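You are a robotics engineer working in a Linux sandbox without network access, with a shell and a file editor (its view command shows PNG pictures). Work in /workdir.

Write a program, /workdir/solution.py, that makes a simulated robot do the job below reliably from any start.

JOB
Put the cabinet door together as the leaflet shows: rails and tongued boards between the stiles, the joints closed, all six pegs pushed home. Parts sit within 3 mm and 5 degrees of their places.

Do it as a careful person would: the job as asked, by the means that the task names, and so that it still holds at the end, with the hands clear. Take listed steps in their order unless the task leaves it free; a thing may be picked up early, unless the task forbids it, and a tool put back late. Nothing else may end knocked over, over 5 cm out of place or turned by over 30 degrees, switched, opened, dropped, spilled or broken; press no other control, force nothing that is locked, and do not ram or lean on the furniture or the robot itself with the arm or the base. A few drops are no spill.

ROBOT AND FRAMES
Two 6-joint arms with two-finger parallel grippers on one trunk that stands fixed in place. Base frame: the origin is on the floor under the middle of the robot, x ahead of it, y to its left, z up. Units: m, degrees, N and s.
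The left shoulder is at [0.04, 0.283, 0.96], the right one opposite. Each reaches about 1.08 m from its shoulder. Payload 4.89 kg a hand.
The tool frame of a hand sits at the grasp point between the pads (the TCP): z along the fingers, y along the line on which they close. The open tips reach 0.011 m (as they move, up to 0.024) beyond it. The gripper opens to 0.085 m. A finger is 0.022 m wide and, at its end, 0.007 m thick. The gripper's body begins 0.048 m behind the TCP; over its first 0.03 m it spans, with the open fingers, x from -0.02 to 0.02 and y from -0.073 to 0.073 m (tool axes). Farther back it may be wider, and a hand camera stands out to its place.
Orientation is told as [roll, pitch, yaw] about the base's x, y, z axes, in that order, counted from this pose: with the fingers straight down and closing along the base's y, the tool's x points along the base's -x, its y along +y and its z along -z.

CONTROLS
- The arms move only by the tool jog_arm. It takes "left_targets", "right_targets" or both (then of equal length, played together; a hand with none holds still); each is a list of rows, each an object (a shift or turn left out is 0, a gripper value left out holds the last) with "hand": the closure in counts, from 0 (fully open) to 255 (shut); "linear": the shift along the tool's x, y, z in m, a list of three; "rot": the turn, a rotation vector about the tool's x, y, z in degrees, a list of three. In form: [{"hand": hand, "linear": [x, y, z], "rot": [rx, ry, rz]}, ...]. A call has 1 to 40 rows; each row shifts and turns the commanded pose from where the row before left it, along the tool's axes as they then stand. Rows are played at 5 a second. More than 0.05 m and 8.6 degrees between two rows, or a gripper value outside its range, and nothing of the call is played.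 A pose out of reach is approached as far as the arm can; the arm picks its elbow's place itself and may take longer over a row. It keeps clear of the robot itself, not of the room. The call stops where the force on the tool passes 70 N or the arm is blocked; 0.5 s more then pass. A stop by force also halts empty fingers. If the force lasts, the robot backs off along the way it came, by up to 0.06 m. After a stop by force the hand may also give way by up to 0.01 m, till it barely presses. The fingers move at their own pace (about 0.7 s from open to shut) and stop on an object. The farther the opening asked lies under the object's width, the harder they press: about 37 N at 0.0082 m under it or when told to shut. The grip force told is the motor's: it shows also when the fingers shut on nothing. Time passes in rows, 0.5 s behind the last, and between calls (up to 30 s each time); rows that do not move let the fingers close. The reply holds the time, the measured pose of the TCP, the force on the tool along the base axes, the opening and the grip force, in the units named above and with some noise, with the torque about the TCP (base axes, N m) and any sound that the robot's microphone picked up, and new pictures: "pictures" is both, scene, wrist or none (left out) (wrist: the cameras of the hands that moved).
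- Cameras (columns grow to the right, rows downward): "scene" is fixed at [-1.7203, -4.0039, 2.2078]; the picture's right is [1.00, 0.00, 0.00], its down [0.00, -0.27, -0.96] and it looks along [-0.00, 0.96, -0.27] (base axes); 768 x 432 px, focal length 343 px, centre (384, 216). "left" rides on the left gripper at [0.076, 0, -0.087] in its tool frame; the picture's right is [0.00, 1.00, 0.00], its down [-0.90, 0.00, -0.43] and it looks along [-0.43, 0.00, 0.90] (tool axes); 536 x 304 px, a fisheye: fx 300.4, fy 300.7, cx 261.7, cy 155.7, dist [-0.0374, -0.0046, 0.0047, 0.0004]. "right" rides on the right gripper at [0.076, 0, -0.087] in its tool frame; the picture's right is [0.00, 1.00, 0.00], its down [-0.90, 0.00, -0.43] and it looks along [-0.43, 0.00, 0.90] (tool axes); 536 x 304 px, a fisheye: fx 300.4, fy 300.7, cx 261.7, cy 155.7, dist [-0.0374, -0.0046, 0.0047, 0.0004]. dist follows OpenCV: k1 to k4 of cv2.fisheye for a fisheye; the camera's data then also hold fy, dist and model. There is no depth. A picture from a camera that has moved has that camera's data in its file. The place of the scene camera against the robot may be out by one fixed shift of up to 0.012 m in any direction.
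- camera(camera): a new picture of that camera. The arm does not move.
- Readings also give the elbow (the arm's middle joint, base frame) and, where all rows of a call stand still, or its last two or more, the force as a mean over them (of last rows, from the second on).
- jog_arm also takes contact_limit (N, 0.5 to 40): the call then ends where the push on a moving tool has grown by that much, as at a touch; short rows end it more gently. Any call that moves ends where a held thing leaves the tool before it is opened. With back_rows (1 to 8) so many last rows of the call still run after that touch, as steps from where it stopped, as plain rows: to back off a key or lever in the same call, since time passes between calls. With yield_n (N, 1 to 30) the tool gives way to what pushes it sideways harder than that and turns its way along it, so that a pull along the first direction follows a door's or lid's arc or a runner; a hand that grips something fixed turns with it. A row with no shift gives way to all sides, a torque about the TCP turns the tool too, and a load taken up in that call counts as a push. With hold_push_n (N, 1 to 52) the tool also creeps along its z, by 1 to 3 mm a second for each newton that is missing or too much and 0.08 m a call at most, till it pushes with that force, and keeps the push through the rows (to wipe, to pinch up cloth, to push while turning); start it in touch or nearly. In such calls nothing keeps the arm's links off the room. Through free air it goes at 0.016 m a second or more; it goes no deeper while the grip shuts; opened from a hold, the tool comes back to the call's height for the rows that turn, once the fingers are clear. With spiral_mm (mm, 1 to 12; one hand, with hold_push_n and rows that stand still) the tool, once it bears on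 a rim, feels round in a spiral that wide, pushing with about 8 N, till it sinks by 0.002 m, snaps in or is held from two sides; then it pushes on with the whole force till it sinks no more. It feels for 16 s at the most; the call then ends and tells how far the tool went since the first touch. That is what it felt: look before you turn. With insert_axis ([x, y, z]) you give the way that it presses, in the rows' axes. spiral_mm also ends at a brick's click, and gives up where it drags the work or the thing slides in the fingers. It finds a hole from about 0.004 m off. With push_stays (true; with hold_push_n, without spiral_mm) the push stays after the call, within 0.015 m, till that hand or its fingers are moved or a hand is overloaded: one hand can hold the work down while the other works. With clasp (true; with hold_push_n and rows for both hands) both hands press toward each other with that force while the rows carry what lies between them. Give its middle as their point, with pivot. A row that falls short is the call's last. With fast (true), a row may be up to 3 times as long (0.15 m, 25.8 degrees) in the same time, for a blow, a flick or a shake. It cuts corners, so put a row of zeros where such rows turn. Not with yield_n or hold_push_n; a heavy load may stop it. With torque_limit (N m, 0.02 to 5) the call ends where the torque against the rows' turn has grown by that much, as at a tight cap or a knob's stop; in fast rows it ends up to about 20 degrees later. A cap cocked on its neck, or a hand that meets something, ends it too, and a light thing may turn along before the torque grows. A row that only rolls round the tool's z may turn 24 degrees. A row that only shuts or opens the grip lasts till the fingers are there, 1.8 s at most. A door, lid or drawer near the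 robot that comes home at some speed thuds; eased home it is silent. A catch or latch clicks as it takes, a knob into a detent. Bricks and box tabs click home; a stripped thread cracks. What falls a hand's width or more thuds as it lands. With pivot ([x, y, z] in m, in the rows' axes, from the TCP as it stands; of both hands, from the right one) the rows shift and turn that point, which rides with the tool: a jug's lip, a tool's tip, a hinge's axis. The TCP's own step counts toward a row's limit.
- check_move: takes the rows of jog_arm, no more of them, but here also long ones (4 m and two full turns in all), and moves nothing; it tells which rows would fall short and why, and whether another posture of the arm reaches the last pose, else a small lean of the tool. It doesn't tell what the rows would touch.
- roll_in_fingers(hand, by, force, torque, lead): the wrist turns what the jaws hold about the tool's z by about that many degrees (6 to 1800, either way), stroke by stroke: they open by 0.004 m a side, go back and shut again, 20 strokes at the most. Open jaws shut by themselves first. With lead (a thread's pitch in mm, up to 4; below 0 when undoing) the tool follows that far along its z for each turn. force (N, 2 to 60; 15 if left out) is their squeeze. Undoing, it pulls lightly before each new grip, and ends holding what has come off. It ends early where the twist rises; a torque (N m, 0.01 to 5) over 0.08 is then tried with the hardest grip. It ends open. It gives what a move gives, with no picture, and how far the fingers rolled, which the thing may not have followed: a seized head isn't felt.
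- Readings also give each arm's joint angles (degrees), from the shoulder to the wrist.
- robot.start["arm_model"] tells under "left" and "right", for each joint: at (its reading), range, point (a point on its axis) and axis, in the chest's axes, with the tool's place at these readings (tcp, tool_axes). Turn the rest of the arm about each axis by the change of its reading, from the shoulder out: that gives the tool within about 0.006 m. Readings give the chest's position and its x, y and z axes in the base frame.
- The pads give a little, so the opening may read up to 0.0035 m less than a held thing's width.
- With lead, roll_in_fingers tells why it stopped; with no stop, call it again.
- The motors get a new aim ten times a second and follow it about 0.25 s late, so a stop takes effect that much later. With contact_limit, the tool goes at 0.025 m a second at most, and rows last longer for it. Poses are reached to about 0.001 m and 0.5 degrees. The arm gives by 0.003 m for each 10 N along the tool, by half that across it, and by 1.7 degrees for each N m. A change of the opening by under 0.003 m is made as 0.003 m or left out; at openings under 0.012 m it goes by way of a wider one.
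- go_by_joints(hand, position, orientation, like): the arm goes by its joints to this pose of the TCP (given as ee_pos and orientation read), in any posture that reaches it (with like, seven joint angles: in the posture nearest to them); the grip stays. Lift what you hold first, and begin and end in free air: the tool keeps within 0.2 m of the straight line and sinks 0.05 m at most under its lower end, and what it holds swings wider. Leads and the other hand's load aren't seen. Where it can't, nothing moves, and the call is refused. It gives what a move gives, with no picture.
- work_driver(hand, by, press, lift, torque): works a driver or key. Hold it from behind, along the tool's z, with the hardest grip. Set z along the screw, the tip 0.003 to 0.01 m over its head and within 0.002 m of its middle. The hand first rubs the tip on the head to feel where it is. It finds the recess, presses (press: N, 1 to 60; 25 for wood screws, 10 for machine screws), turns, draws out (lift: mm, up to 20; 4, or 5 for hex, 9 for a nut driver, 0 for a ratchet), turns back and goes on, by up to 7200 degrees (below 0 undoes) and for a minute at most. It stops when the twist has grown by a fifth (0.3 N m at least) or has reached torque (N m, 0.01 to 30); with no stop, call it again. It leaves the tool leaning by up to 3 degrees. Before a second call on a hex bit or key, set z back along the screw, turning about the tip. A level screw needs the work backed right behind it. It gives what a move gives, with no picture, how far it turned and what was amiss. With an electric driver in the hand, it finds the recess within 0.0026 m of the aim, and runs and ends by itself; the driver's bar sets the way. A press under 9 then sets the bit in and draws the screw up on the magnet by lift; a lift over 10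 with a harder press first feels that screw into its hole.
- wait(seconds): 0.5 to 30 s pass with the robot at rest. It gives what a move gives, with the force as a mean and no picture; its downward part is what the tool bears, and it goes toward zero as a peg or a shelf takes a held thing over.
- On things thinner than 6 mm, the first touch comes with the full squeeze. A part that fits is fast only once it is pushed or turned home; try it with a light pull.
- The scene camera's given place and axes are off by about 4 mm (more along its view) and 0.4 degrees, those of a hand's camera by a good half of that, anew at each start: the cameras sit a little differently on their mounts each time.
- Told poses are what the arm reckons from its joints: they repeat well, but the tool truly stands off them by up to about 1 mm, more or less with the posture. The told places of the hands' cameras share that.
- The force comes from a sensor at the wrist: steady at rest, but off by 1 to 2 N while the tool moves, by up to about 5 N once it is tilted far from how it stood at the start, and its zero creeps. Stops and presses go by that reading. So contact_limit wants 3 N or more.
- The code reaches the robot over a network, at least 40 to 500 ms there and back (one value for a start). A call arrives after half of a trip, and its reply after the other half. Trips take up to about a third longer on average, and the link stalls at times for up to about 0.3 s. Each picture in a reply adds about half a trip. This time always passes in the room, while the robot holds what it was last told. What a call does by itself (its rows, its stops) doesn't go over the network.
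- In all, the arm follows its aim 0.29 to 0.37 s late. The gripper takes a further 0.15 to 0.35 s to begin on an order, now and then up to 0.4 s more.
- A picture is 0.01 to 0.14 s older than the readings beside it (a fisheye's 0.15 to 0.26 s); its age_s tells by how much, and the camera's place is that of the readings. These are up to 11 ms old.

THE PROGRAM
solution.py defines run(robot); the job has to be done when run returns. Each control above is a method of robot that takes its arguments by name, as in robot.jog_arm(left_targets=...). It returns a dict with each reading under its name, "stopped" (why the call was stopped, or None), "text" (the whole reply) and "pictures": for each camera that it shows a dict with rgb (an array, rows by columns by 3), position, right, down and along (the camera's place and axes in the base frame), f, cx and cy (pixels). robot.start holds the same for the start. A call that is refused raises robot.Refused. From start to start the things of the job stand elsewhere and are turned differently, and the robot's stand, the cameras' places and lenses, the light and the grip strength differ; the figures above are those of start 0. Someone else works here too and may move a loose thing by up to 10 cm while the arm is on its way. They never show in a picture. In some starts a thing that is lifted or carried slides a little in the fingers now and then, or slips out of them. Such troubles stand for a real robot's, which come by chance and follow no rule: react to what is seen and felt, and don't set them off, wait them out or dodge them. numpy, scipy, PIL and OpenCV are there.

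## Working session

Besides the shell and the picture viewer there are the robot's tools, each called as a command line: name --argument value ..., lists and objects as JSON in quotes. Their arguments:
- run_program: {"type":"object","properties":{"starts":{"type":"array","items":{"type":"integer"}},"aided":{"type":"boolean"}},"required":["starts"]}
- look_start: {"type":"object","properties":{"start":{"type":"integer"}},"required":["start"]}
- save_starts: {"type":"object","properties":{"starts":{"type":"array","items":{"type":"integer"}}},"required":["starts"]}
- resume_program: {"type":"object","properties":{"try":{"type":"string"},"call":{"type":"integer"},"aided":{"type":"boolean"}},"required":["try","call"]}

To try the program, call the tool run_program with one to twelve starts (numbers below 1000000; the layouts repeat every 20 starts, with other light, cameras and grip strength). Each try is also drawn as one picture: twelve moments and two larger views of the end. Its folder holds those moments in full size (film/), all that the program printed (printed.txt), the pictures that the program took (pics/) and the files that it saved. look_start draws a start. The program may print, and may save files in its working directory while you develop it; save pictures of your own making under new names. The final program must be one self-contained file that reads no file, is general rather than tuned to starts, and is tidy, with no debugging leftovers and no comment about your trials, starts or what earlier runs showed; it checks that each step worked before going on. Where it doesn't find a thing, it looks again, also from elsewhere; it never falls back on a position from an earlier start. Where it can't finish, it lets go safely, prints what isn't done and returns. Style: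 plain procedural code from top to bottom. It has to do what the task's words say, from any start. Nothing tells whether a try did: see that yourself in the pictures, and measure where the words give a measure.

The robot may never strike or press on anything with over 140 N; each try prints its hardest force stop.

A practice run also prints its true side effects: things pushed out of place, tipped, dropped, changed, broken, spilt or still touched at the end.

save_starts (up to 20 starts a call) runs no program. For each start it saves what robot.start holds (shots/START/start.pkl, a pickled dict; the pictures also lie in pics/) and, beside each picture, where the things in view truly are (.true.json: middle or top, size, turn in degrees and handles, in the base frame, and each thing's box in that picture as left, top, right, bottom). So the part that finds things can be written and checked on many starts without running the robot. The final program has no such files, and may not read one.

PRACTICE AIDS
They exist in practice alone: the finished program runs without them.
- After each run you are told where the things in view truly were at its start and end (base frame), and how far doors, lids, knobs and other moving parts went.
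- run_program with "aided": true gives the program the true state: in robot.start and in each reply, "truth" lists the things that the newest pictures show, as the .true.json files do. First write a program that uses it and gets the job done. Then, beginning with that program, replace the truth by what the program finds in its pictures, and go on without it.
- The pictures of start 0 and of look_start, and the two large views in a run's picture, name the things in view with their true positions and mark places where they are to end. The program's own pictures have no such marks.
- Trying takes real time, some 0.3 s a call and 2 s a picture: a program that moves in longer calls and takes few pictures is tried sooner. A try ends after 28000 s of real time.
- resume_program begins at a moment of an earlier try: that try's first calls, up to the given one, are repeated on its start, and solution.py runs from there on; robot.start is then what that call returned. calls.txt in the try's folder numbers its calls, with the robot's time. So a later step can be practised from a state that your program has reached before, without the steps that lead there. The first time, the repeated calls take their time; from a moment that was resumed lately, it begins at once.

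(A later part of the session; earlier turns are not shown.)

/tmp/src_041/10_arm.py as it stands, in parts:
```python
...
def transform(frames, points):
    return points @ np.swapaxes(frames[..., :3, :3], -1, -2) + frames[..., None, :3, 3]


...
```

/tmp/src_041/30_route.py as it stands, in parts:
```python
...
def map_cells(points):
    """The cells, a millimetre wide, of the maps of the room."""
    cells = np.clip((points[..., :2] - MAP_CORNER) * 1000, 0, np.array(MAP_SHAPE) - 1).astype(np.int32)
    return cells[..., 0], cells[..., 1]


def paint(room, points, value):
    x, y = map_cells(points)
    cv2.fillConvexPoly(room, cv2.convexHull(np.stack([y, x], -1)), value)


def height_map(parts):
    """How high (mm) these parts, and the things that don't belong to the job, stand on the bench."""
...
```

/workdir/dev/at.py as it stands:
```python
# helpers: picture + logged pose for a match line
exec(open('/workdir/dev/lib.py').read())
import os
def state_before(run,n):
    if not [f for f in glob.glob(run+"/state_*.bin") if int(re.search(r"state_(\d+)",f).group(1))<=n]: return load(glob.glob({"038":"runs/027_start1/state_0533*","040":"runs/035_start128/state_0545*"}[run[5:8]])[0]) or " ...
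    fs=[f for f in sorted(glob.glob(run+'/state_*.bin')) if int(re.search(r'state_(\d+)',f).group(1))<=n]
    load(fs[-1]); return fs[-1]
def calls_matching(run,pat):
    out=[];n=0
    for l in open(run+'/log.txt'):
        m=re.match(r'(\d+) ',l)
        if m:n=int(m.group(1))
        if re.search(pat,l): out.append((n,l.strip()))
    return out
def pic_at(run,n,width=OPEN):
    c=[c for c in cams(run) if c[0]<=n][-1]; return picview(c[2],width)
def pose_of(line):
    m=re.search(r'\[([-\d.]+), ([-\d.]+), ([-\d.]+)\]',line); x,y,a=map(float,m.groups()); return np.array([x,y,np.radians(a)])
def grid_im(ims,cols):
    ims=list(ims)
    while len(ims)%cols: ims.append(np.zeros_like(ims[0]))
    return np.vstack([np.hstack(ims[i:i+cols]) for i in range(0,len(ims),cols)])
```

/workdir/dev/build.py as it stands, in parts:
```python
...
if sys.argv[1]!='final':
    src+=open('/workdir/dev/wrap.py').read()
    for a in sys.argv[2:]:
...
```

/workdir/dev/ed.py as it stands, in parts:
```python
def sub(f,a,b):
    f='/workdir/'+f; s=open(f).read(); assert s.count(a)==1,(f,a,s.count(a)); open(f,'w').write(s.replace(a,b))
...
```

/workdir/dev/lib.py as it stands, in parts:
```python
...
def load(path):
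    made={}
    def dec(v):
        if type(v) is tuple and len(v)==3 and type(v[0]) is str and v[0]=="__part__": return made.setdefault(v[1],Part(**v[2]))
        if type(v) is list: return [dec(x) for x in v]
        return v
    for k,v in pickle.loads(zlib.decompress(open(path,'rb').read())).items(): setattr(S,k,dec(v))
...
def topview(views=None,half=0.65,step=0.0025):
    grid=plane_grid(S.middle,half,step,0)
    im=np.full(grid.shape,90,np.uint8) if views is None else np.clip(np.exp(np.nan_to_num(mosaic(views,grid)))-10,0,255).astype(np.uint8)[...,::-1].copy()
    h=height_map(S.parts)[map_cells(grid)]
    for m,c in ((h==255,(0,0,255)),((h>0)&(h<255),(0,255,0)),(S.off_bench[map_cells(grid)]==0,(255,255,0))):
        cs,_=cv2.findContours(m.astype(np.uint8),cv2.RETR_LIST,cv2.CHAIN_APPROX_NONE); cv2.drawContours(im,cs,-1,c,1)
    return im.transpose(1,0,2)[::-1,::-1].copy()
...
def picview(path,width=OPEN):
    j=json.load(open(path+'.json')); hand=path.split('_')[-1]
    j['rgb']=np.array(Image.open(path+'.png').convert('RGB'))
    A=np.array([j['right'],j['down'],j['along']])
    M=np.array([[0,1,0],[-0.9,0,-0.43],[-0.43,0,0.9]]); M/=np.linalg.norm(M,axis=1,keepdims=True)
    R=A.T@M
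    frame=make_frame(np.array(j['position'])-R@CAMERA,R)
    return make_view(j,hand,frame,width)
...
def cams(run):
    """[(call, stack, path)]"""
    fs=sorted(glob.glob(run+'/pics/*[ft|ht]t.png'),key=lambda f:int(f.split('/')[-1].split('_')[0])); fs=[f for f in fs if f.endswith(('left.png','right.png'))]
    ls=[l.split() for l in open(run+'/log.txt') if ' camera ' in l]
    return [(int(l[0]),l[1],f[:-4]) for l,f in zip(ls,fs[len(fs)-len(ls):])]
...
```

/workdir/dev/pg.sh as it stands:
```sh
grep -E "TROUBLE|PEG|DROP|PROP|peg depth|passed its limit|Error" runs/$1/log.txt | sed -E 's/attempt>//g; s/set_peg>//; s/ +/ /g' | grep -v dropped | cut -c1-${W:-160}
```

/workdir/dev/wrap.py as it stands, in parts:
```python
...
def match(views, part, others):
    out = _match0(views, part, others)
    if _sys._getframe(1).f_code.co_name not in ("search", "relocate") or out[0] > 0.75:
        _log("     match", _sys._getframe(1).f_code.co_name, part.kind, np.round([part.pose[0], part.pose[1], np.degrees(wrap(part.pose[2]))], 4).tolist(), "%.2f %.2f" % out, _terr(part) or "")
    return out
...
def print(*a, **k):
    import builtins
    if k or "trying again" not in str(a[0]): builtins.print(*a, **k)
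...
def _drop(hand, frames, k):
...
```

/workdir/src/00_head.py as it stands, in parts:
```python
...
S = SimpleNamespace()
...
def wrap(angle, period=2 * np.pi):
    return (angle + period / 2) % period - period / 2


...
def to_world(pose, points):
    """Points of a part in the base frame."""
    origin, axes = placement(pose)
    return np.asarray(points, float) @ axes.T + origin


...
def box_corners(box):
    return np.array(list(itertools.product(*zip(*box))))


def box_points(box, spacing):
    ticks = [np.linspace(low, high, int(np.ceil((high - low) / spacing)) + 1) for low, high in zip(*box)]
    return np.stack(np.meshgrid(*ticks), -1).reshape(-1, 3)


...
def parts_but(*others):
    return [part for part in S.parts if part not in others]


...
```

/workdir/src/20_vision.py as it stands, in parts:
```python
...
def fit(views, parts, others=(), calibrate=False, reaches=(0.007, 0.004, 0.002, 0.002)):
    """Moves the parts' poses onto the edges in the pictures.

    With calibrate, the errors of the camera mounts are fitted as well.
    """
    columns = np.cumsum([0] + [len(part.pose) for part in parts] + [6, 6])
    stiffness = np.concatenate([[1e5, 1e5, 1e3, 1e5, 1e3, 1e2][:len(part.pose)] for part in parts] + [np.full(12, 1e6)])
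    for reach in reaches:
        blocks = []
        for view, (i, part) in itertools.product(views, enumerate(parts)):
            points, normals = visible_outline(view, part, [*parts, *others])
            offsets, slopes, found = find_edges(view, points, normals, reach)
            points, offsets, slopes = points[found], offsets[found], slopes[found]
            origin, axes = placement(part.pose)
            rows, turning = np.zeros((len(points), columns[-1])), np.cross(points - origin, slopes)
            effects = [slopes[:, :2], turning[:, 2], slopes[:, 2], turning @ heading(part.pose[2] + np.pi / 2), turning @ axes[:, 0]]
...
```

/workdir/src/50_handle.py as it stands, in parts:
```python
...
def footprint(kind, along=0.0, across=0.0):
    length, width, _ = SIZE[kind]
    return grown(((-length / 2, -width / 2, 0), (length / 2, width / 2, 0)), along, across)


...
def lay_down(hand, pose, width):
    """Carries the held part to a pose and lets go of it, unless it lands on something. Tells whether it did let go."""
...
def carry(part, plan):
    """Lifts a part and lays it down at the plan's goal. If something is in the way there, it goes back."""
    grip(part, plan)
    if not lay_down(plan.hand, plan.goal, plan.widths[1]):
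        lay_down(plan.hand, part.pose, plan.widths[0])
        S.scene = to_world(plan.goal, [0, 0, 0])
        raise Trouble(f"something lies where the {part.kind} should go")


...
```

```bash
cd /workdir; for r in 043_start128 043_start117 043_start103; do echo == $r; W=170 dev/pg.sh $r | grep -v "DROP [a-z]* *[a-z]* \[" ; done
```

```text
== 043_start128
DROP plan board on rail
 PROP board [ 0.94 0.309 40.776 20.19 13.206 -13.333] 0.93 [([0.941, 0.312, 0.769], -46.0, 19)] cpu 3
DROP plan board on board
 PROP board [ 0.776 -0.456 103.858 10.012 -0.004 -21.974] 0.96 [([0.858, -0.44, 0.749], -97.0, 0), ([0.772, -0.457, 0.758], 14.0, 22)] cpu 3
DROP plan knobbed stile on rail
 PROP knobbed stile [ 0.891 0.262 165.39 31.632 -5.773 4.27 ] 0.80 [([0.895, 0.263, 0.795], 165.0, 7)] cpu 10
DROP plan knobbed stile on board
 PROP knobbed stile [ 0.847 -0.378 38.245 17.711 0.263 1.171] 0.96 [([0.847, -0.379, 0.782], 38.0, 0)] cpu 10
DROP plan board on board
 PROP board [ 0.815 -0.228 43.414 15.007 9.586 -10.727] 0.83 [([0.836, -0.263, 0.749], -90.0, 0), ([0.815, -0.226, 0.764], -45.0, 14), ([0.9, -0.364, 0.749], -90.0, 0)] c
DROP plan board on board
 PROP board [ 0.764 -0.507 176.445 18.391 0.42 0.269] 0.59 [([0.764, -0.508, 0.767], -94.0, 0), ([0.858, -0.44, 0.749], -97.0, 0), ([0.81, -0.514, 0.749], -90.0, 0)] cpu 
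DROP plan board on board
 PROP board [ 0.842 -0.504 -0.479 17.547 -0.507 0.538] 0.79 [([0.842, -0.505, 0.767], -90.0, 0), ([0.858, -0.44, 0.749], -97.0, 0), ([0.81, -0.514, 0.749], -90.0, 0)] cpu
 !! TROUBLE lay_flat>set_aside>carry>carry something lies where the board should go
 PROP board [ 0.843 -0.504 -0.409 17.936 -0.38 0.292] 0.83 [([0.842, -0.504, 0.767], -90.0, 0), ([0.858, -0.44, 0.749], -97.0, 0), ([0.81, -0.514, 0.749], -90.0, 0)] cpu 
 !! TROUBLE carry>carry>lay_down>look_here the board is not where it was
 PROP board [ 0.842 -0.504 -0.33 17.956 -0.211 -0.293] 0.80 [([0.842, -0.504, 0.767], -90.0, 0), ([0.858, -0.44, 0.749], -97.0, 0), ([0.81, -0.514, 0.749], -90.0, 0)] cpu
 !! TROUBLE lay_flat>set_aside>carry>carry something lies where the board should go
 PROP board [ 0.842 -0.504 -0.886 17.797 -0.414 -0.146] 0.78 [([0.842, -0.505, 0.767], -91.0, 0), ([0.858, -0.44, 0.749], -97.0, 0), ([0.81, -0.514, 0.749], -90.0, 0)] cp
DROP plan board on board
 PROP board [ 0.898 -0.361 0.765 4.183 -0.322 4.599] 0.78 [([0.84, -0.287, 0.749], -91.0, 0), ([0.902, -0.228, 0.749], 55.0, 0), ([0.9, -0.364, 0.749], -90.0, 0)] cpu 3
== 043_start117
DROP plan plain stile on board
 PROP plain stile [ 0.98 -0.324 291.934 17.932 -0.082 -0.362] 1.00 [([0.98, -0.324, 0.769], 112.0, 0)] cpu 10
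DROP plan knobbed stile on plain stile
 PROP knobbed stile [ 0.801 -0.161 254.924 16.862 1.984 2.647] 0.49 [([0.799, -0.162, 0.786], -105.0, 3)] cpu 10
DROP plan plain stile on rail
 PROP plain stile [ 0.878 0.158 14.843 21.605 -0.061 0.403] 1.00 [([0.878, 0.159, 0.773], -165.0, 0)] cpu 10
DROP plan board on peg block
 PROP board [ 0.748 0.397 88.909 13.674 12.935 -1.309] 0.91 [([0.747, 0.4, 0.763], -1.0, 14)] cpu 3
DROP plan board on board
 PROP board [ 0.818 -0.028 8.809 11.164 -0.177 22.992] 0.96 [([0.819, -0.031, 0.759], 99.0, 24), ([0.752, 0.011, 0.749], -90.0, 0)] cpu 3
DROP plan knobbed stile on plain stile
 PROP knobbed stile [ 0.861 -0.143 162.842 21.685 -0.318 0.395] 0.88 [([0.861, -0.142, 0.786], 163.0, 0)] cpu 11
 !! TROUBLE lay_flat>set_aside>carry>carry something lies where the knobbed stile should go
 PROP knobbed stile [ 0.861 -0.143 163.048 22.307 -0.281 0.622] 0.89 [([0.861, -0.142, 0.786], 163.0, 0)] cpu 10
 !! TROUBLE lay_flat>set_aside>carry>carry something lies where the knobbed stile should go
 PROP knobbed stile [ 0.861 -0.143 162.822 21.712 -0.075 0.798] 0.90 [([0.861, -0.142, 0.786], 163.0, 0)] cpu 9
 !! TROUBLE lay_flat>set_aside>carry>carry something lies where the knobbed stile should go
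 PROP knobbed stile [ 0.861 -0.143 162.751 22.232 -0.122 0.065] 0.89 [([0.861, -0.143, 0.786], 163.0, 0)] cpu 9
 !! TROUBLE lay_flat>set_aside>carry>carry something lies where the knobbed stile should go
 PROP knobbed stile [ 0.862 -0.144 162.656 21.979 -0.338 0.485] 0.89 [([0.862, -0.144, 0.786], 163.0, 0)] cpu 10
 !! TROUBLE lay_flat>set_aside>carry>carry something lies where the knobbed stile should go
 PROP knobbed stile [ 0.862 -0.144 162.884 21.982 -0.11 0.394] 0.89 [([0.862, -0.143, 0.786], 163.0, 0)] cpu 10
 !! TROUBLE lay_flat>set_aside>carry>carry something lies where the knobbed stile should go
 PROP knobbed stile [ 0.863 -0.145 162.723 22.065 -0.158 0.454] 0.89 [([0.862, -0.144, 0.786], 163.0, 0)] cpu 10
 !! TROUBLE lay_flat>set_aside>carry>carry something lies where the knobbed stile should go
 PROP knobbed stile [ 0.862 -0.145 162.284 21.991 -0.101 0.117] 0.89 [([0.862, -0.145, 0.786], 162.0, 0)] cpu 11
 !! TROUBLE lay_flat>set_aside>carry>carry something lies where the knobbed stile should go
 PROP knobbed stile [ 0.862 -0.146 162.386 22.262 -0.118 0.514] 0.89 [([0.862, -0.145, 0.786], 162.0, 0)] cpu 11
 !! TROUBLE lay_flat>set_aside>carry>carry something lies where the knobbed stile should go
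 PROP knobbed stile [ 0.862 -0.145 162.365 21.989 -0.14 0.718] 0.89 [([0.862, -0.144, 0.786], 162.0, 0)] cpu 11
 !! TROUBLE lay_flat>set_aside>carry>carry something lies where the knobbed stile should go
 PROP knobbed stile [ 0.863 -0.145 162.299 21.792 -0.208 0.579] 0.90 [([0.863, -0.144, 0.786], 162.0, 0)] cpu 11
 !! TROUBLE lay_flat>set_aside>carry>carry something lies where the knobbed stile should go
== 043_start103
DROP plan knobbed stile on board
 PROP knobbed stile [ 0.89 -0.272 88.583 18.488 0.055 0.901] 0.94 [([0.89, -0.274, 0.782], 89.0, 0)] cpu 11
DROP plan board on board
 PROP board [ 0.957 -0.253 170.832 19.6 -0.156 0.463] 0.89 [([0.911, -0.267, 0.749], -97.0, 0), ([0.957, -0.254, 0.767], 81.0, 0)] cpu 3
DROP plan board on knobbed stile
 PROP board [ 0.812 -0.642 161.725 9.018 -8.741 2.287] 0.71 [] cpu 3
DROP plan plain stile on rail
 PROP plain stile [ 0.849 0.265 321.103 30.599 5.228 -3.051] 0.95 [([0.849, 0.263, 0.782], 141.0, 6)] cpu 10
DROP plan board on board
 PROP board [ 0.844 -0.479 161.176 21.441 0.726 3.055] 0.60 [] cpu 3
DROP plan plain stile on board
 PROP plain stile [ 0.923 -0.346 253.958 19.432 -1.236 0.777] 0.83 [] cpu 9
DROP plan knobbed stile on plain stile
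 PROP knobbed stile [ 0.856 -0.156 21.609 22.867 0.204 1.44 ] 0.90 [] cpu 10
DROP plan plain stile on board
 PROP plain stile [ 0.752 -0.373 253.392 20.004 -1.19 0.138] 0.90 [] cpu 8
```

```bash
cd /workdir && n=$(grep -n "something lies" runs/043_start117/log.txt | head -1 | cut -d: -f1); sed -n "$((n-34)),$((n))p" runs/043_start117/log.txt | sed -E 's/attempt>//g; s/lay_flat>//; s/set_aside>//' | cut -c1-170; echo; n=$(grep -n "something lies" runs/043_start128/log.txt | head -1 | cut -d: -f1); sed -n "$((n-26)),$((n))p" runs/043_start128/log.txt | sed -E 's/attempt>//g; s/lay_flat>//; s/set_aside>//' | cut -c1-170
```

```text
     match fit_fallen knobbed stile [0.9153, -0.1375, -178.5257] 0.11 0.97 (-50.7 -20.1 18.5)
     match fit_fallen knobbed stile [0.9061, -0.1417, 179.2849] 0.08 1.00 (-43.0 -13.5 16.3)
     PROP knobbed stile [  0.861  -0.143 162.842  21.685  -0.318   0.395] 0.88 [([0.861, -0.142, 0.786], 163.0, 0)] cpu 11
     match update plain stile [0.8699, -0.1404, -0.1044] 0.98 0.57 (-0.1 -0.4 -0.1)
     match update peg block [0.7295, 0.2607, 88.216] 1.00 0.41 (0.3 0.5 0.2)
     match update rail [0.9025, 0.3789, 16.215] 0.85 0.42 (-3.3 1.1 -0.8)
     match update rail [0.8934, 0.1747, 178.2807] 0.91 0.97 (0.4 -1.3 -0.7)
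     match update rail [0.9531, 0.2463, 178.4237] 0.95 0.95 (0.2 -1.7 0.4)
     match update board [0.757, -0.3039, 174.8492] 1.00 0.65 (-1.0 -0.0 -0.2)
     match update board [0.9476, -0.3421, -0.7478] 1.00 1.00 (-0.4 -0.1 0.3)
     match update board [0.7517, 0.0104, -0.3543] 1.00 0.68 (-0.3 -0.6 -0.4)
     match update board [0.7894, -0.3899, -0.0453] 0.99 1.00 (0.6 -0.1 -0.0)
204 t=518 grip>hover_over>travel>follow R 11  [0.8564, -0.1409, 0.8617] [-0.3, 0.2, -17.0] F [-0.3, 0.2, 0.4] w 0.0848   
205 grip>hover_over>look_here>take_view camera right
     match update knobbed stile [0.8611, -0.1427, 162.6676] 0.86 0.48 (-0.3 0.7 -0.3)
     match update board [0.7573, -0.3041, 174.7373] 1.00 0.96 (-0.7 -0.1 -0.3)
     match update board [0.7896, -0.3901, -0.1397] 1.00 0.55 (0.4 0.1 -0.1)
206 t=520 grip>grip>close_in>set_fingers R 1  [0.8564, -0.1409, 0.8616] [-0.3, 0.2, -17.0] F [0.1, 0.1, 0.1] w 0.068   
207 t=524 carry>grip>grip>close_in R 16 {'contact_limit': 7} [0.8564, -0.1411, 0.7864] [0.2, 0.4, -17.0] F [-0.3, 0.1, 0.4] w 0.068   
208 t=526 carry>grip>grip>set_fingers R 1  [0.8561, -0.1411, 0.7862] [0.5, 0.2, -17.0] F [-0.7, 1.0, 0.5] w 0.044 g22  
209 carry>grip>grip>take_view camera right
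     match grip knobbed stile [0.8613, -0.142, 162.7451] 0.62 0.13 (-0.3 -0.1 -0.3)
     grip knobbed stile right in tool mm [-0.2 -0.5  1. ] deg [-0.07  1.25 -0.24]
210 t=530 carry>lay_down>travel>follow R 16  [0.8552, -0.4658, 0.7892] [0.1, 1.1, 0.1] F [-0.3, 0.2, -3.2] w 0.044 g22  
211 t=532 carry>carry>lay_down R 9 {'contact_limit': 9} [0.8553, -0.4658, 0.7862] [0.2, 1.0, 0.1] F [-0.7, 0.0, -1.5] w 0.044 g22  ["stopped in row 5 (right hand): the fo
212 t=536 carry>lay_down>travel>follow R 16  [0.8555, -0.1411, 0.8101] [0.4, 0.3, -16.9] F [-0.6, 0.4, -4.0] w 0.044 g22  
213 t=538 carry>carry>lay_down R 8 {'contact_limit': 9} [0.8565, -0.1415, 0.7869] [0.4, 0.6, -16.9] F [-0.1, 0.3, -2.5] w 0.044 g22  
214 t=540 carry>lay_down>let_go>set_fingers R 1  [0.8556, -0.1416, 0.7865] [0.4, 0.6, -16.9] F [-0.7, 0.4, 0.3] w 0.068   
215 t=541 carry>carry>lay_down>let_go R 4  [0.8559, -0.1405, 0.8612] [0.5, 0.4, -16.9] F [-0.3, 0.5, 0.2] w 0.068   
216 t=543 carry>carry>lay_down>set_fingers R 1  [0.8558, -0.1415, 0.8613] [0.5, 0.4, -16.9] F [-0.1, 0.5, 0.0] w 0.0848   
217 carry>lay_down>look_here>take_view camera right
     match update knobbed stile [0.8611, -0.1428, 162.9358] 0.88 0.47 (-0.3 0.8 -0.1)
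     match update board [0.7573, -0.304, 174.6995] 1.00 0.98 (-0.7 -0.1 -0.3)
     match update board [0.7894, -0.3901, 0.0469] 1.00 0.53 (0.6 0.1 0.0)
  !! TROUBLE carry>carry something lies where the knobbed stile should go

     match update plain stile [1.0127, -0.0246, 101.9906] 0.98 0.59 (-0.3 1.4 -0.0)
     match update board [0.8096, -0.5143, -0.3122] 1.00 0.59 (-0.4 -0.3 -0.3)
     match update board [0.9003, -0.3641, 0.0644] 1.00 1.00 (0.3 -0.1 0.1)
     match update board [0.8575, -0.4402, 173.3657] 1.00 1.00 (-0.5 -0.3 0.4)
230 t=595 grip>hover_over>travel>follow R 13  [0.8423, -0.504, 0.8567] [0.5, -0.4, -0.4] F [0.3, -0.4, 0.0] w 0.0848   
231 grip>hover_over>look_here>take_view camera right
     match update board [0.842, -0.5043, -0.1435] 0.76 1.00 (-0.0 0.7 -0.1)
     match update board [0.9, -0.3638, 0.0918] 1.00 0.55 (0.0 0.2 0.1)
     match update board [0.8578, -0.4403, 173.1451] 1.00 0.91 (-0.2 -0.3 0.1)
232 t=597 grip>grip>close_in>set_fingers R 1  [0.8423, -0.5041, 0.8567] [0.5, -0.4, -0.4] F [0.4, 0.1, 0.0] w 0.0747   
233 t=601 carry>grip>grip>close_in R 15 {'contact_limit': 7} [0.8427, -0.504, 0.7827] [0.1, 0.7, 0.0] F [0.0, 0.1, 0.3] w 0.0747   
234 t=603 carry>grip>grip>set_fingers R 1  [0.8426, -0.5041, 0.7829] [0.1, 0.8, 0.0] F [-0.2, 0.6, 1.1] w 0.0512 g36  
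235 carry>grip>grip>take_view camera right
     match grip board [0.8422, -0.5068, -0.1151] 0.56 0.39 (0.2 -2.8 -0.1)
     grip board right in tool mm [-0.3  2.7  7.6] deg [-0.17  0.62 -0.11]
236 t=607 carry>lay_down>travel>follow R 13  [0.8401, -0.2857, 0.7802] [0.1, 0.7, 0.0] F [0.2, -0.1, -0.6] w 0.0512 g35  
237 t=610 carry>carry>lay_down R 9 {'contact_limit': 9} [0.8405, -0.2856, 0.7648] [0.1, 0.7, 0.0] F [-0.6, -0.1, 1.3] w 0.0512 g35  ["stopped in row 9 (right hand): the f
238 t=613 carry>lay_down>travel>follow R 11  [0.8417, -0.5042, 0.8075] [0.1, 0.7, 0.0] F [0.1, 0.0, -0.7] w 0.0512 g35  
239 t=616 carry>carry>lay_down R 9 {'contact_limit': 9} [0.8426, -0.504, 0.7832] [0.1, 0.8, 0.0] F [0.2, 0.1, -0.4] w 0.0512 g35  
240 t=618 carry>lay_down>let_go>set_fingers R 1  [0.8426, -0.504, 0.7832] [0.1, 0.7, 0.0] F [-0.2, 0.0, 0.4] w 0.0745   
241 t=620 carry>carry>lay_down>let_go R 4  [0.8425, -0.5039, 0.8578] [0.1, 0.7, 0.0] F [0.1, -0.5, 0.2] w 0.0745   
242 t=621 carry>carry>lay_down>set_fingers R 1  [0.8425, -0.5038, 0.8579] [0.1, 0.7, 0.0] F [0.3, -0.1, -0.4] w 0.0853   
243 carry>lay_down>look_here>take_view camera right
     match update board [0.8392, -0.5058, 1.6553] 0.73 1.00 (-2.8 -1.8 1.7)
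     match update board [0.9002, -0.3638, 0.3201] 1.00 0.54 (0.2 0.2 0.3)
     match update board [0.8577, -0.4404, 173.2005] 1.00 0.90 (-0.3 -0.4 0.2)
  !! TROUBLE carry>carry something lies where the board should go
```

View /workdir/runs/043_start103/film.png

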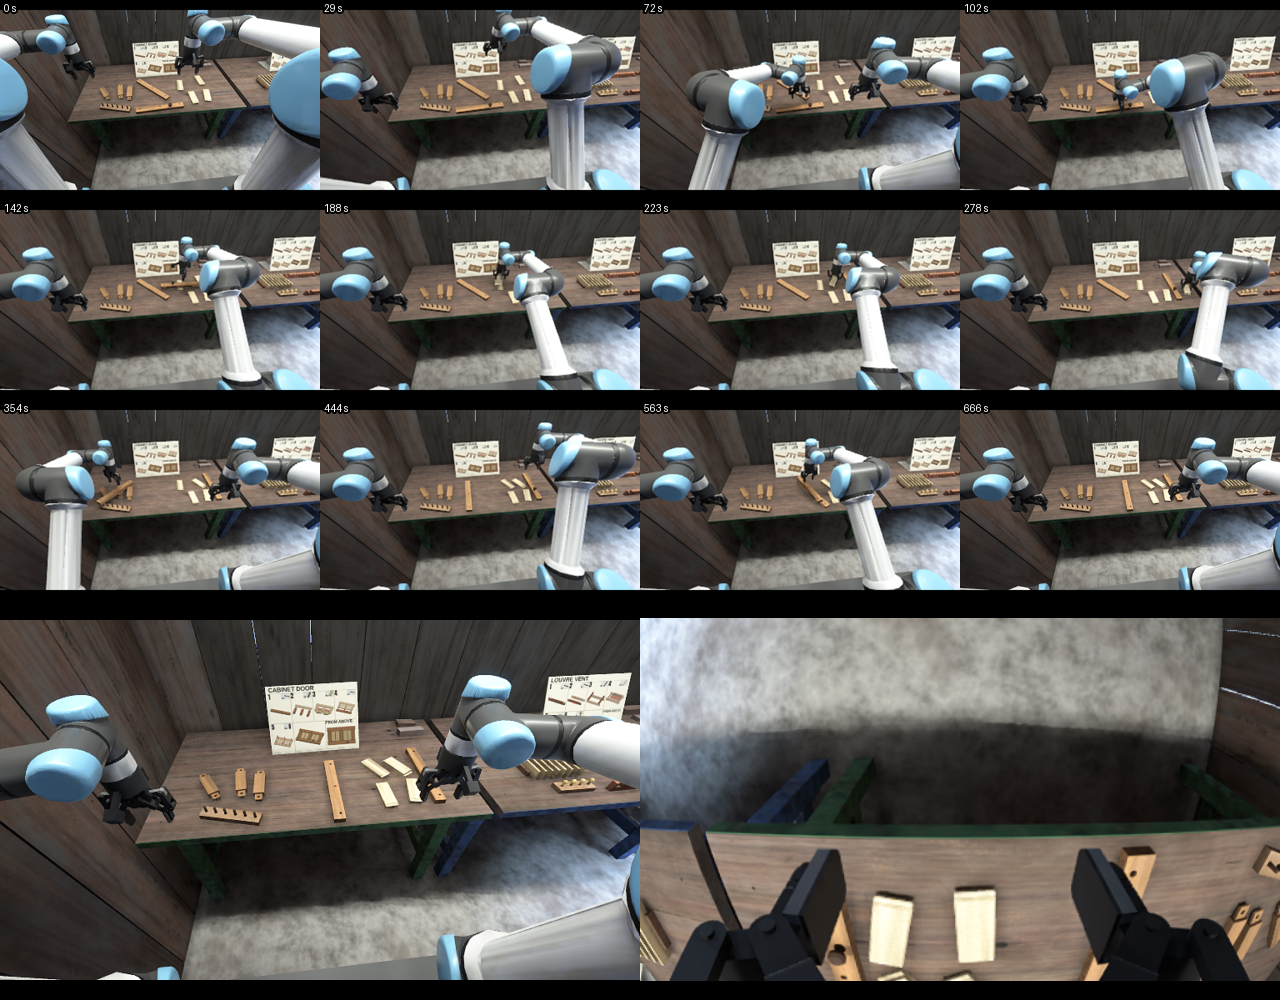

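```bash
cd /workdir && python3 - <<'E'
exec(open('dev/at.py').read())
ims=[]
for run in ('runs/043_start117','runs/043_start103','runs/043_start128'):
    load(sorted(glob.glob(run+'/state_*.bin'))[0])
    vs=[picview(c[2]) for c in cams(run) if 'sweep' in c[1]][:8]
    ims.append(topview(vs,0.75,0.0016)[150:620])
cv2.imwrite('/tmp/a.png',np.vstack(ims))
E
```

```text
(no output)
```

View /tmp/a.png

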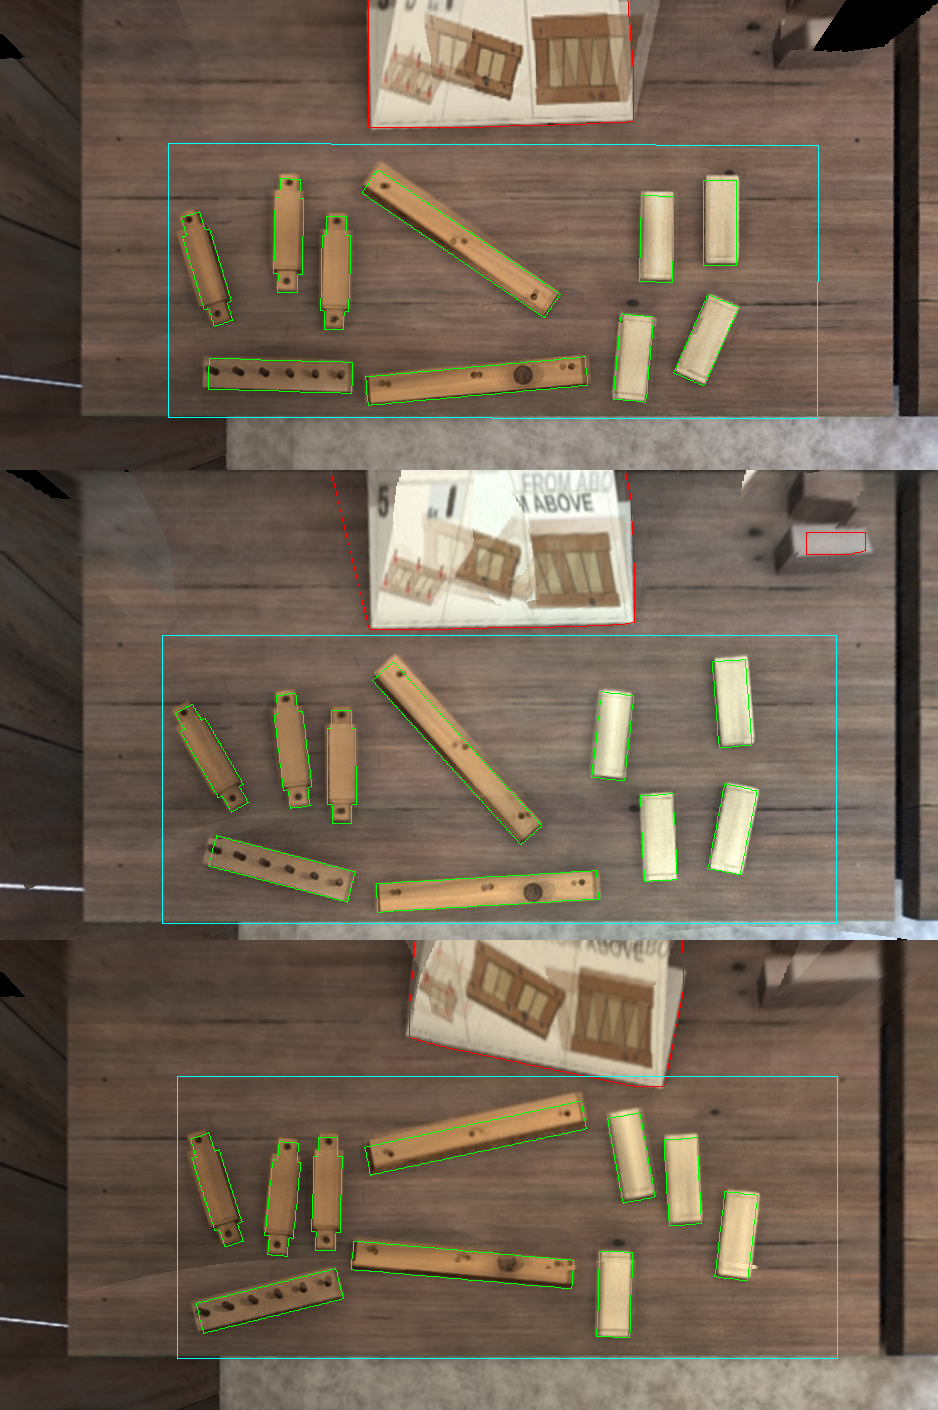

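```bash
cd /workdir && grep -E "^(210|211|213) " runs/043_start117/log.txt | cut -c1-420; grep -E "lay_down R 9" runs/043_start117/log.txt | sed -E 's/attempt>//g' | cut -c1-140 | tail -14; python3 - <<'E'
exec(open('dev/at.py').read())
run='runs/043_start117'
cs=[c for c in cams(run) if 204<c[0]<228]
print([c[0] for c in cs])
cv2.imwrite('/tmp/a.png',grid_im([cv2.imread(c[2]+'.png')[::-1,::-1] for c in cs[:6]],2))
E
```

```text
210 t=530 carry>lay_down>travel>follow R 16  [0.8552, -0.4658, 0.7892] [0.1, 1.1, 0.1] F [-0.3, 0.2, -3.2] w 0.044 g22  
211 t=532 set_aside>carry>carry>lay_down R 9 {'contact_limit': 9} [0.8553, -0.4658, 0.7862] [0.2, 1.0, 0.1] F [-0.7, 0.0, -1.5] w 0.044 g22  ["stopped in row 5 (right hand): the force on the tool changed by as much as was asked; the commanded pose now lies on the row's line, as far along as the tool got"]
213 t=538 set_aside>carry>carry>lay_down R 8 {'contact_limit': 9} [0.8565, -0.1415, 0.7869] [0.4, 0.6, -16.9] F [-0.1, 0.3, -2.5] w 0.044 g22  
271 t=683 set_aside>carry>carry>lay_down R 9 {'contact_limit': 9} [0.8552, -0.4658, 0.7861] [1.8, 1.0, 0.4] F [-1.0, 0.5, -1.9] w 0.044 g21 
273 t=690 set_aside>carry>carry>lay_down R 9 {'contact_limit': 9} [0.8571, -0.1426, 0.7866] [1.2, 0.5, -17.1] F [-0.7, 0.5, -2.4] w 0.044 g2
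291 t=734 set_aside>carry>carry>lay_down R 9 {'contact_limit': 9} [0.8554, -0.4674, 0.787] [2.7, 0.7, -0.2] F [-0.8, 0.6, -1.8] w 0.044 g21 
293 t=741 set_aside>carry>carry>lay_down R 9 {'contact_limit': 9} [0.8567, -0.1432, 0.7871] [1.9, 0.4, -17.2] F [-0.7, 0.1, -2.6] w 0.044 g2
311 t=786 set_aside>carry>carry>lay_down R 9 {'contact_limit': 9} [0.8555, -0.4658, 0.7868] [1.8, 0.6, 0.4] F [-1.2, 0.5, -1.9] w 0.044 g22 
313 t=792 set_aside>carry>carry>lay_down R 9 {'contact_limit': 9} [0.8577, -0.1434, 0.7865] [1.0, 0.3, -17.2] F [-0.7, 0.6, -2.3] w 0.044 g2
331 t=837 set_aside>carry>carry>lay_down R 9 {'contact_limit': 9} [0.8554, -0.4667, 0.7861] [-0.2, 1.2, -0.5] F [-0.8, 0.6, -4.2] w 0.044 g2
333 t=844 set_aside>carry>carry>lay_down R 9 {'contact_limit': 9} [0.8575, -0.1439, 0.7867] [0.2, 0.4, -17.7] F [0.1, 0.4, -2.7] w 0.044 g22
351 t=889 set_aside>carry>carry>lay_down R 9 {'contact_limit': 9} [0.856, -0.4662, 0.7855] [-0.2, 0.6, 0.2] F [-0.7, 1.1, -2.0] w 0.044 g22 
353 t=895 set_aside>carry>carry>lay_down R 9 {'contact_limit': 9} [0.8587, -0.1445, 0.7859] [-0.1, 0.3, -17.6] F [-0.4, 0.7, -4.1] w 0.044 g
371 t=941 set_aside>carry>carry>lay_down R 9 {'contact_limit': 9} [0.8541, -0.4664, 0.7872] [1.8, 0.5, 0.1] F [-0.7, 1.0, -1.3] w 0.044 g22 
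373 t=947 set_aside>carry>carry>lay_down R 9 {'contact_limit': 9} [0.8573, -0.1437, 0.7871] [1.7, 0.3, -17.7] F [-1.4, 0.5, -1.7] w 0.044 g2
391 t=993 set_aside>carry>carry>lay_down R 9 {'contact_limit': 9} [0.8566, -0.4662, 0.7875] [1.9, 0.6, 0.1] F [-0.7, 0.4, -2.8] w 0.044 g22 
411 t=1046 set_aside>carry>carry>lay_down R 9 {'contact_limit': 9} [0.8558, -0.4663, 0.787] [1.9, 0.6, -0.2] F [-1.0, 0.5, -1.3] w 0.044 g22
[205, 209, 217, 219, 221, 223, 225]
```

View /tmp/a.png

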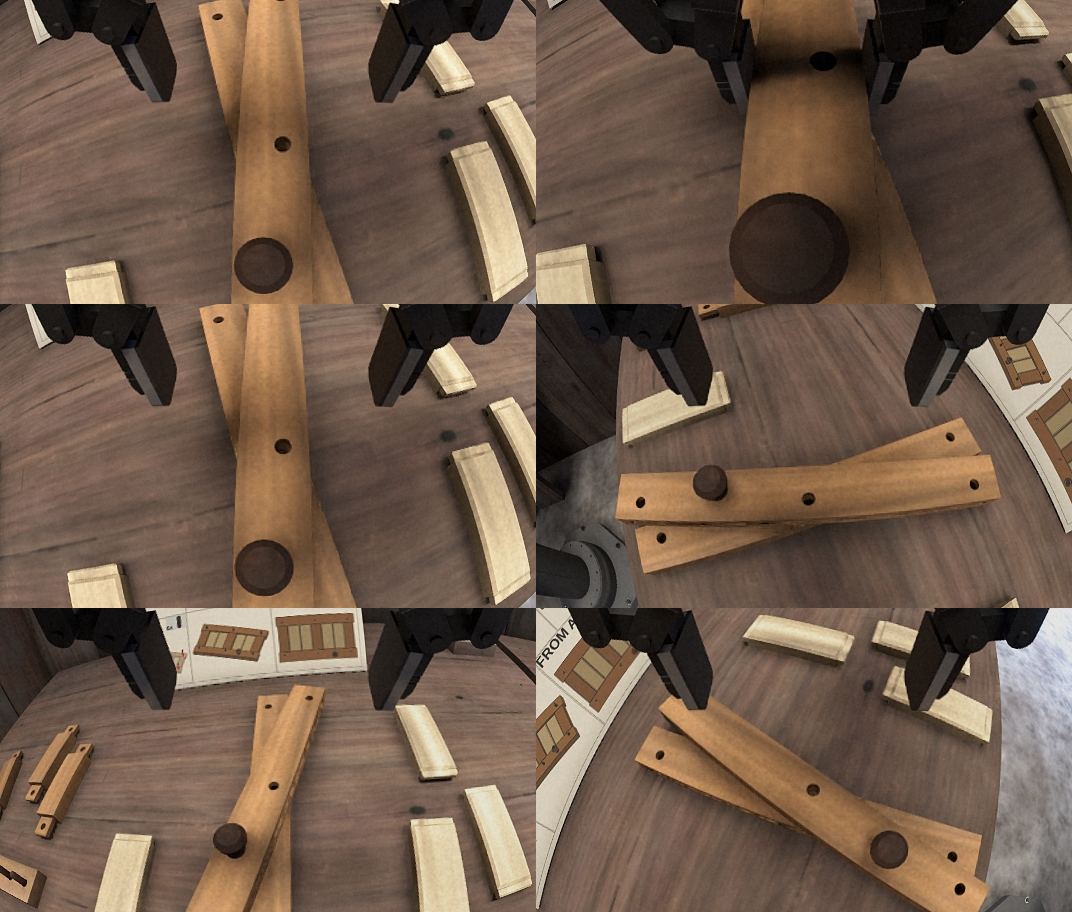

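```bash
cd /workdir && python3 - <<'E'
exec(open('dev/at.py').read())
run='runs/043_start117'
state_before(run,228)
for p in S.parts: print(p.kind,p.pose,p.lost)
cs=[c for c in cams(run) if 100<c[0]<228]
vs=[picview(c[2]) for c in cs if c[0]>=219]
a=topview(vs,0.75,0.0016)[150:620]
b=cv2.imread(run+'/film.png')[620:980]
b=cv2.resize(b,(a.shape[1],int(b.shape[0]*a.shape[1]/b.shape[1])))
cv2.imwrite('/tmp/a.png',np.vstack([a,b]))
E
```

```text
plain stile [ 0.8699 -0.1404  6.2814] False
knobbed stile [ 0.8611 -0.1428  2.8438] True
peg block [0.7295 0.2607 1.5397] False
rail [0.9025 0.3789 0.283 ] False
rail [0.8934 0.1747 3.1116] False
rail [0.9531 0.2463 3.1141] False
board [ 0.7573 -0.304   3.0491] False
board [ 0.9476 -0.3421 -0.0131] False
board [ 0.7517  0.0104 -0.0062] False
board [ 0.7894 -0.3901  0.0008] False
```

View /tmp/a.png

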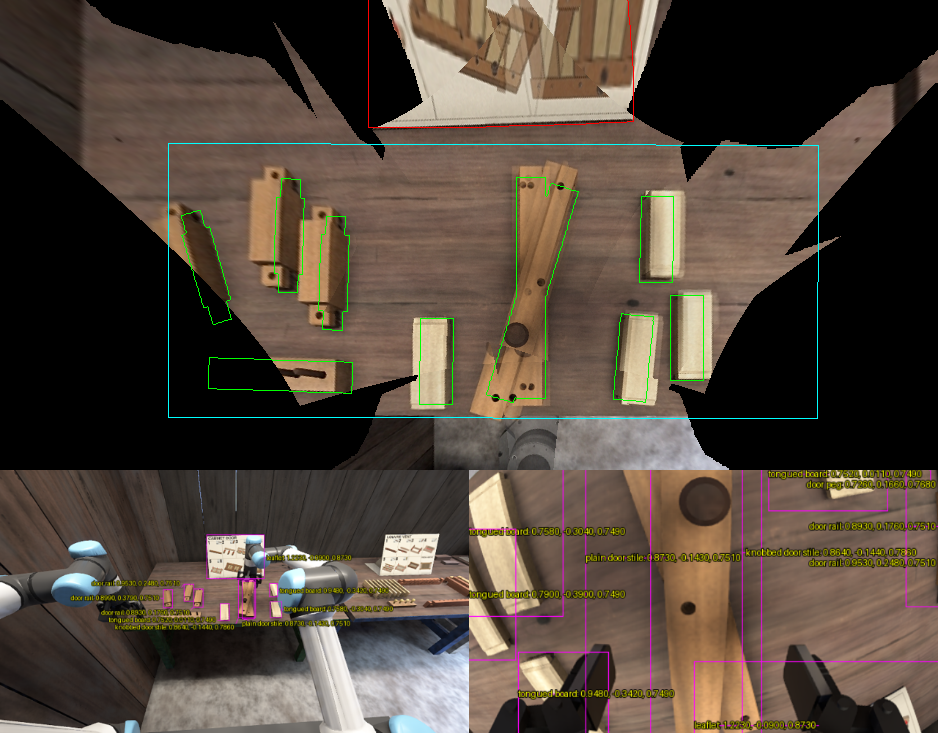

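```bash
cd /workdir && for r in 043_start117 043_start128 043_start103; do echo == $r; grep -A1 -E "grip (knobbed|plain) stile" runs/$r/log.txt | grep -E "grip (knobbed|plain)|follow" | grep -v match | sed -E 's/attempt>//g; s/ +/ /g' | cut -c1-130 | head -16; done; grep -E "^(20[4-9]|21[0-6]) " runs/043_start117/calls.txt | cut -c1-200
```

```text
== 043_start117
 grip plain stile right in tool mm [ 0.8 -0.1 -0.5] deg [-0.05 -0.1 -0.08]
 grip plain stile right in tool mm [ 0.6 -0.1 0.6] deg [ 0.28 -0.38 0.05]
59 t=163 carry>lay_down>travel>follow R 30 [0.8306, -0.0981, 0.7922] [-0.3, -24.3, 89.8] F [-0.9, -0.4, -2.2] w 0.044 g22 
 grip knobbed stile right in tool mm [-0.4 -0. 0. ] deg [-0.1 0.1 -0.11]
 grip knobbed stile right in tool mm [ 0.7 -0.2 0.5] deg [ 1.04 -1.01 -0.01]
88 t=232 carry>lay_down>travel>follow R 18 [0.8447, -0.5165, 0.795] [-1.3, -1.1, 0.1] F [-0.5, -0.3, -1.8] w 0.044 g22 
 grip plain stile left in tool mm [-0.2 0.4 -0. ] deg [ 0.1 -0.1 -0. ]
 grip plain stile right in tool mm [ 0.3 -0.4 0.4] deg [-0.78 -0.16 0.19]
119 t=309 carry>lay_down>travel>follow R 15 [0.8633, -0.1401, 0.791] [1.1, -24.1, -0.5] F [-1.1, -0.4, -1.9] w 0.044 g22 
 grip knobbed stile right in tool mm [-0.1 -0.2 0. ] deg [ 0. 0.3 -0.1]
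 grip knobbed stile right in tool mm [-0.2 -0.5 1. ] deg [-0.07 1.25 -0.24]
210 t=530 carry>lay_down>travel>follow R 16 [0.8552, -0.4658, 0.7892] [0.1, 1.1, 0.1] F [-0.3, 0.2, -3.2] w 0.044 g22 
 grip knobbed stile right in tool mm [-0.2 -0.5 1.1] deg [-2.11 0.62 -0.07]
230 t=581 carry>lay_down>travel>follow R 16 [0.855, -0.4666, 0.7897] [2.0, 0.5, -0.1] F [-0.5, 0.1, -3.4] w 0.044 g22 
 grip knobbed stile right in tool mm [-1.6 -0. 2.2] deg [ 0.62 -0.29 0.74]
250 t=631 carry>lay_down>travel>follow R 16 [0.8559, -0.4659, 0.7888] [-0.9, -0.2, -0.8] F [-0.4, 0.1, -3.5] w 0.044 g22 
== 043_start128
 grip knobbed stile left in tool mm [ 0.2 -0.9 0. ] deg [ 0.1 0.2 -0.28]
 grip knobbed stile left in tool mm [0.8 0.2 0.6] deg [-0.95 0.18 -0.33]
119 t=321 carry>lay_down>travel>follow L 23 [0.8134, -0.0828, 0.7886] [1.1, 0.1, -119.5] F [0.1, 0.4, -2.2] w 0.044 g36 
 grip knobbed stile right in tool mm [0.1 0. 0. ] deg [-0.1 0. -0.02]
 grip knobbed stile right in tool mm [0.5 0.4 0.3] deg [ 0.44 -0.25 0.12]
149 t=400 carry>lay_down>travel>follow R 15 [0.6995, -0.2086, 0.7893] [-0.3, -0.5, 89.7] F [0.5, 0.0, -2.0] w 0.044 g36 
== 043_start103
 grip knobbed stile right in tool mm [0.8 0.8 0. ] deg [ 0. 0.1 -0.26]
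 grip knobbed stile right in tool mm [ 1. 0.9 -0.3] deg [ 1.34 -1.3 -0.15]
58 t=155 carry>lay_down>travel>follow R 21 [0.8726, -0.5356, 0.7891] [-1.5, -1.5, -0.1] F [0.7, -0.3, -1.5] w 0.0441 g29 
 grip plain stile left in tool mm [-0.7 -0.6 -0.2] deg [-0.05 0. 0.19]
 grip plain stile left in tool mm [ 1.1 0.3 -0.3] deg [-2.51 -0.24 -0.16]
146 t=368 carry>lay_down>travel>follow L 28 [0.8177, 0.0136, 0.79] [2.4, -0.5, 0.3] F [-0.6, 0.1, -2.0] w 0.0441 g29 
 grip plain stile right in tool mm [-0.8 0.4 0. ] deg [-0.1 -0. 0. ]
 grip plain stile right in tool mm [0.2 0.9 0.2] deg [-0.36 -0.68 0.15]
205 t=500 carry>lay_down>travel>follow R 27 [0.8081, -0.1861, 0.7886] [0.2, -0.8, 29.8] F [-0.2, -0.1, -1.7] w 0.0441 g29 
 grip knobbed stile right in tool mm [1. 1.1 0. ] deg [0.1 0.3 0.03]
 grip knobbed stile right in tool mm [-0.3 0.1 0.2] deg [-0.87 -0.5 -0.1 ]
234 t=577 carry>lay_down>travel>follow R 36 [0.8541, -0.5361, 0.7879] [0.8, -0.3, 180.0] F [0.2, 0.3, -1.8] w 0.0441 g28 
 grip plain stile right in tool mm [-0.2 0.4 0. ] deg [-0. 0.2 0.03]
 grip plain stile right in tool mm [-0.7 0.1 1.3] deg [-1.81 0.59 -0.13]
263 t=652 carry>lay_down>travel>follow R 18 [0.8087, -0.136, 0.787] [1.7, 0.8, 0.4] F [-0.4, -0.1, -1.6] w 0.0441 g29 
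204 517.9 s jog_arm
205 518.0 s camera
206 519.6 s jog_arm
207 523.6 s jog_arm
208 525.7 s jog_arm
209 525.8 s camera
210 530.0 s jog_arm
211 531.5 s jog_arm
212 535.6 s jog_arm
213 538.0 s jog_arm
214 539.6 s jog_arm
215 541.2 s jog_arm
216 542.7 s jog_arm
```

```bash
cd /workdir && python3 - <<'E'
exec(open('dev/ed.py').read())
sub('src/20_vision.py','''    With calibrate, the errors of the camera mounts are fitted as well.
''','''    Lift and tilt take more than one view. With calibrate, the errors of the camera mounts are fitted as well.
''')
sub('src/20_vision.py','''    stiffness = np.concatenate([[1e5, 1e5, 1e3, 1e5, 1e3, 1e2][:len(part.pose)] for part in parts] + [np.full(12, 1e6)])
''','''    damping = [1e5, 1e5, 1e3] + ([1e5, 1e3, 1e2] if len(views) > 1 else [1e12] * 3)
    stiffness = np.concatenate([damping[:len(part.pose)] for part in parts] + [np.full(12, 1e6)])
''')
sub('src/50_handle.py','''    """Lifts a part and lays it down at the plan's goal. If something is in the way there, it goes back."""''','''    """Lifts a part and lays it down at the plan's goal. If something is in the way, it goes back and that place is shunned."""''')
sub('src/50_handle.py','''        lay_down(plan.hand, part.pose, plan.widths[0])
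        S.scene''','''        lay_down(plan.hand, part.pose, plan.widths[0])
        paint(S.off_bench, to_world(plan.goal, box_corners(footprint(part.kind))), 1)
        S.scene''')
sub('dev/wrap.py','''not in ("search", "relocate") or''','''not in ("search", "relocate", "fit_fallen") or''')
E
cat > dev/e8.py <<'E'
# whole job with slips injected into carries, over other things if the way leads there
_follow0, _RNG, _LEFT = follow, np.random.default_rng(5), [7]
def follow(hand, frames, width):
    held = S.held[hand]
    if held and _LEFT[0] and len(frames) > 8 and not held.part.fallen and "peg" not in held.part.kind and _RNG.random() < 0.6:
        heights = height_map(parts_but(held.part)); ks = []
        for k in range(3, min(len(frames) - 2, 38)):
            f = frames[k + 1] @ np.linalg.inv(held.grasp)
            pts = transform(f, box_points(footprint(held.part.kind), 0.01))
            if (heights[map_cells(pts)] > 0).mean() > 0.12: ks.append(k)
        if ks:
            _LEFT[0] -= 1; _drop(hand, frames, ks[_RNG.integers(len(ks))])
    return _follow0(hand, frames, width)
E
python3 dev/build.py dev dev/e8.py
```

```text
2168 lines
```

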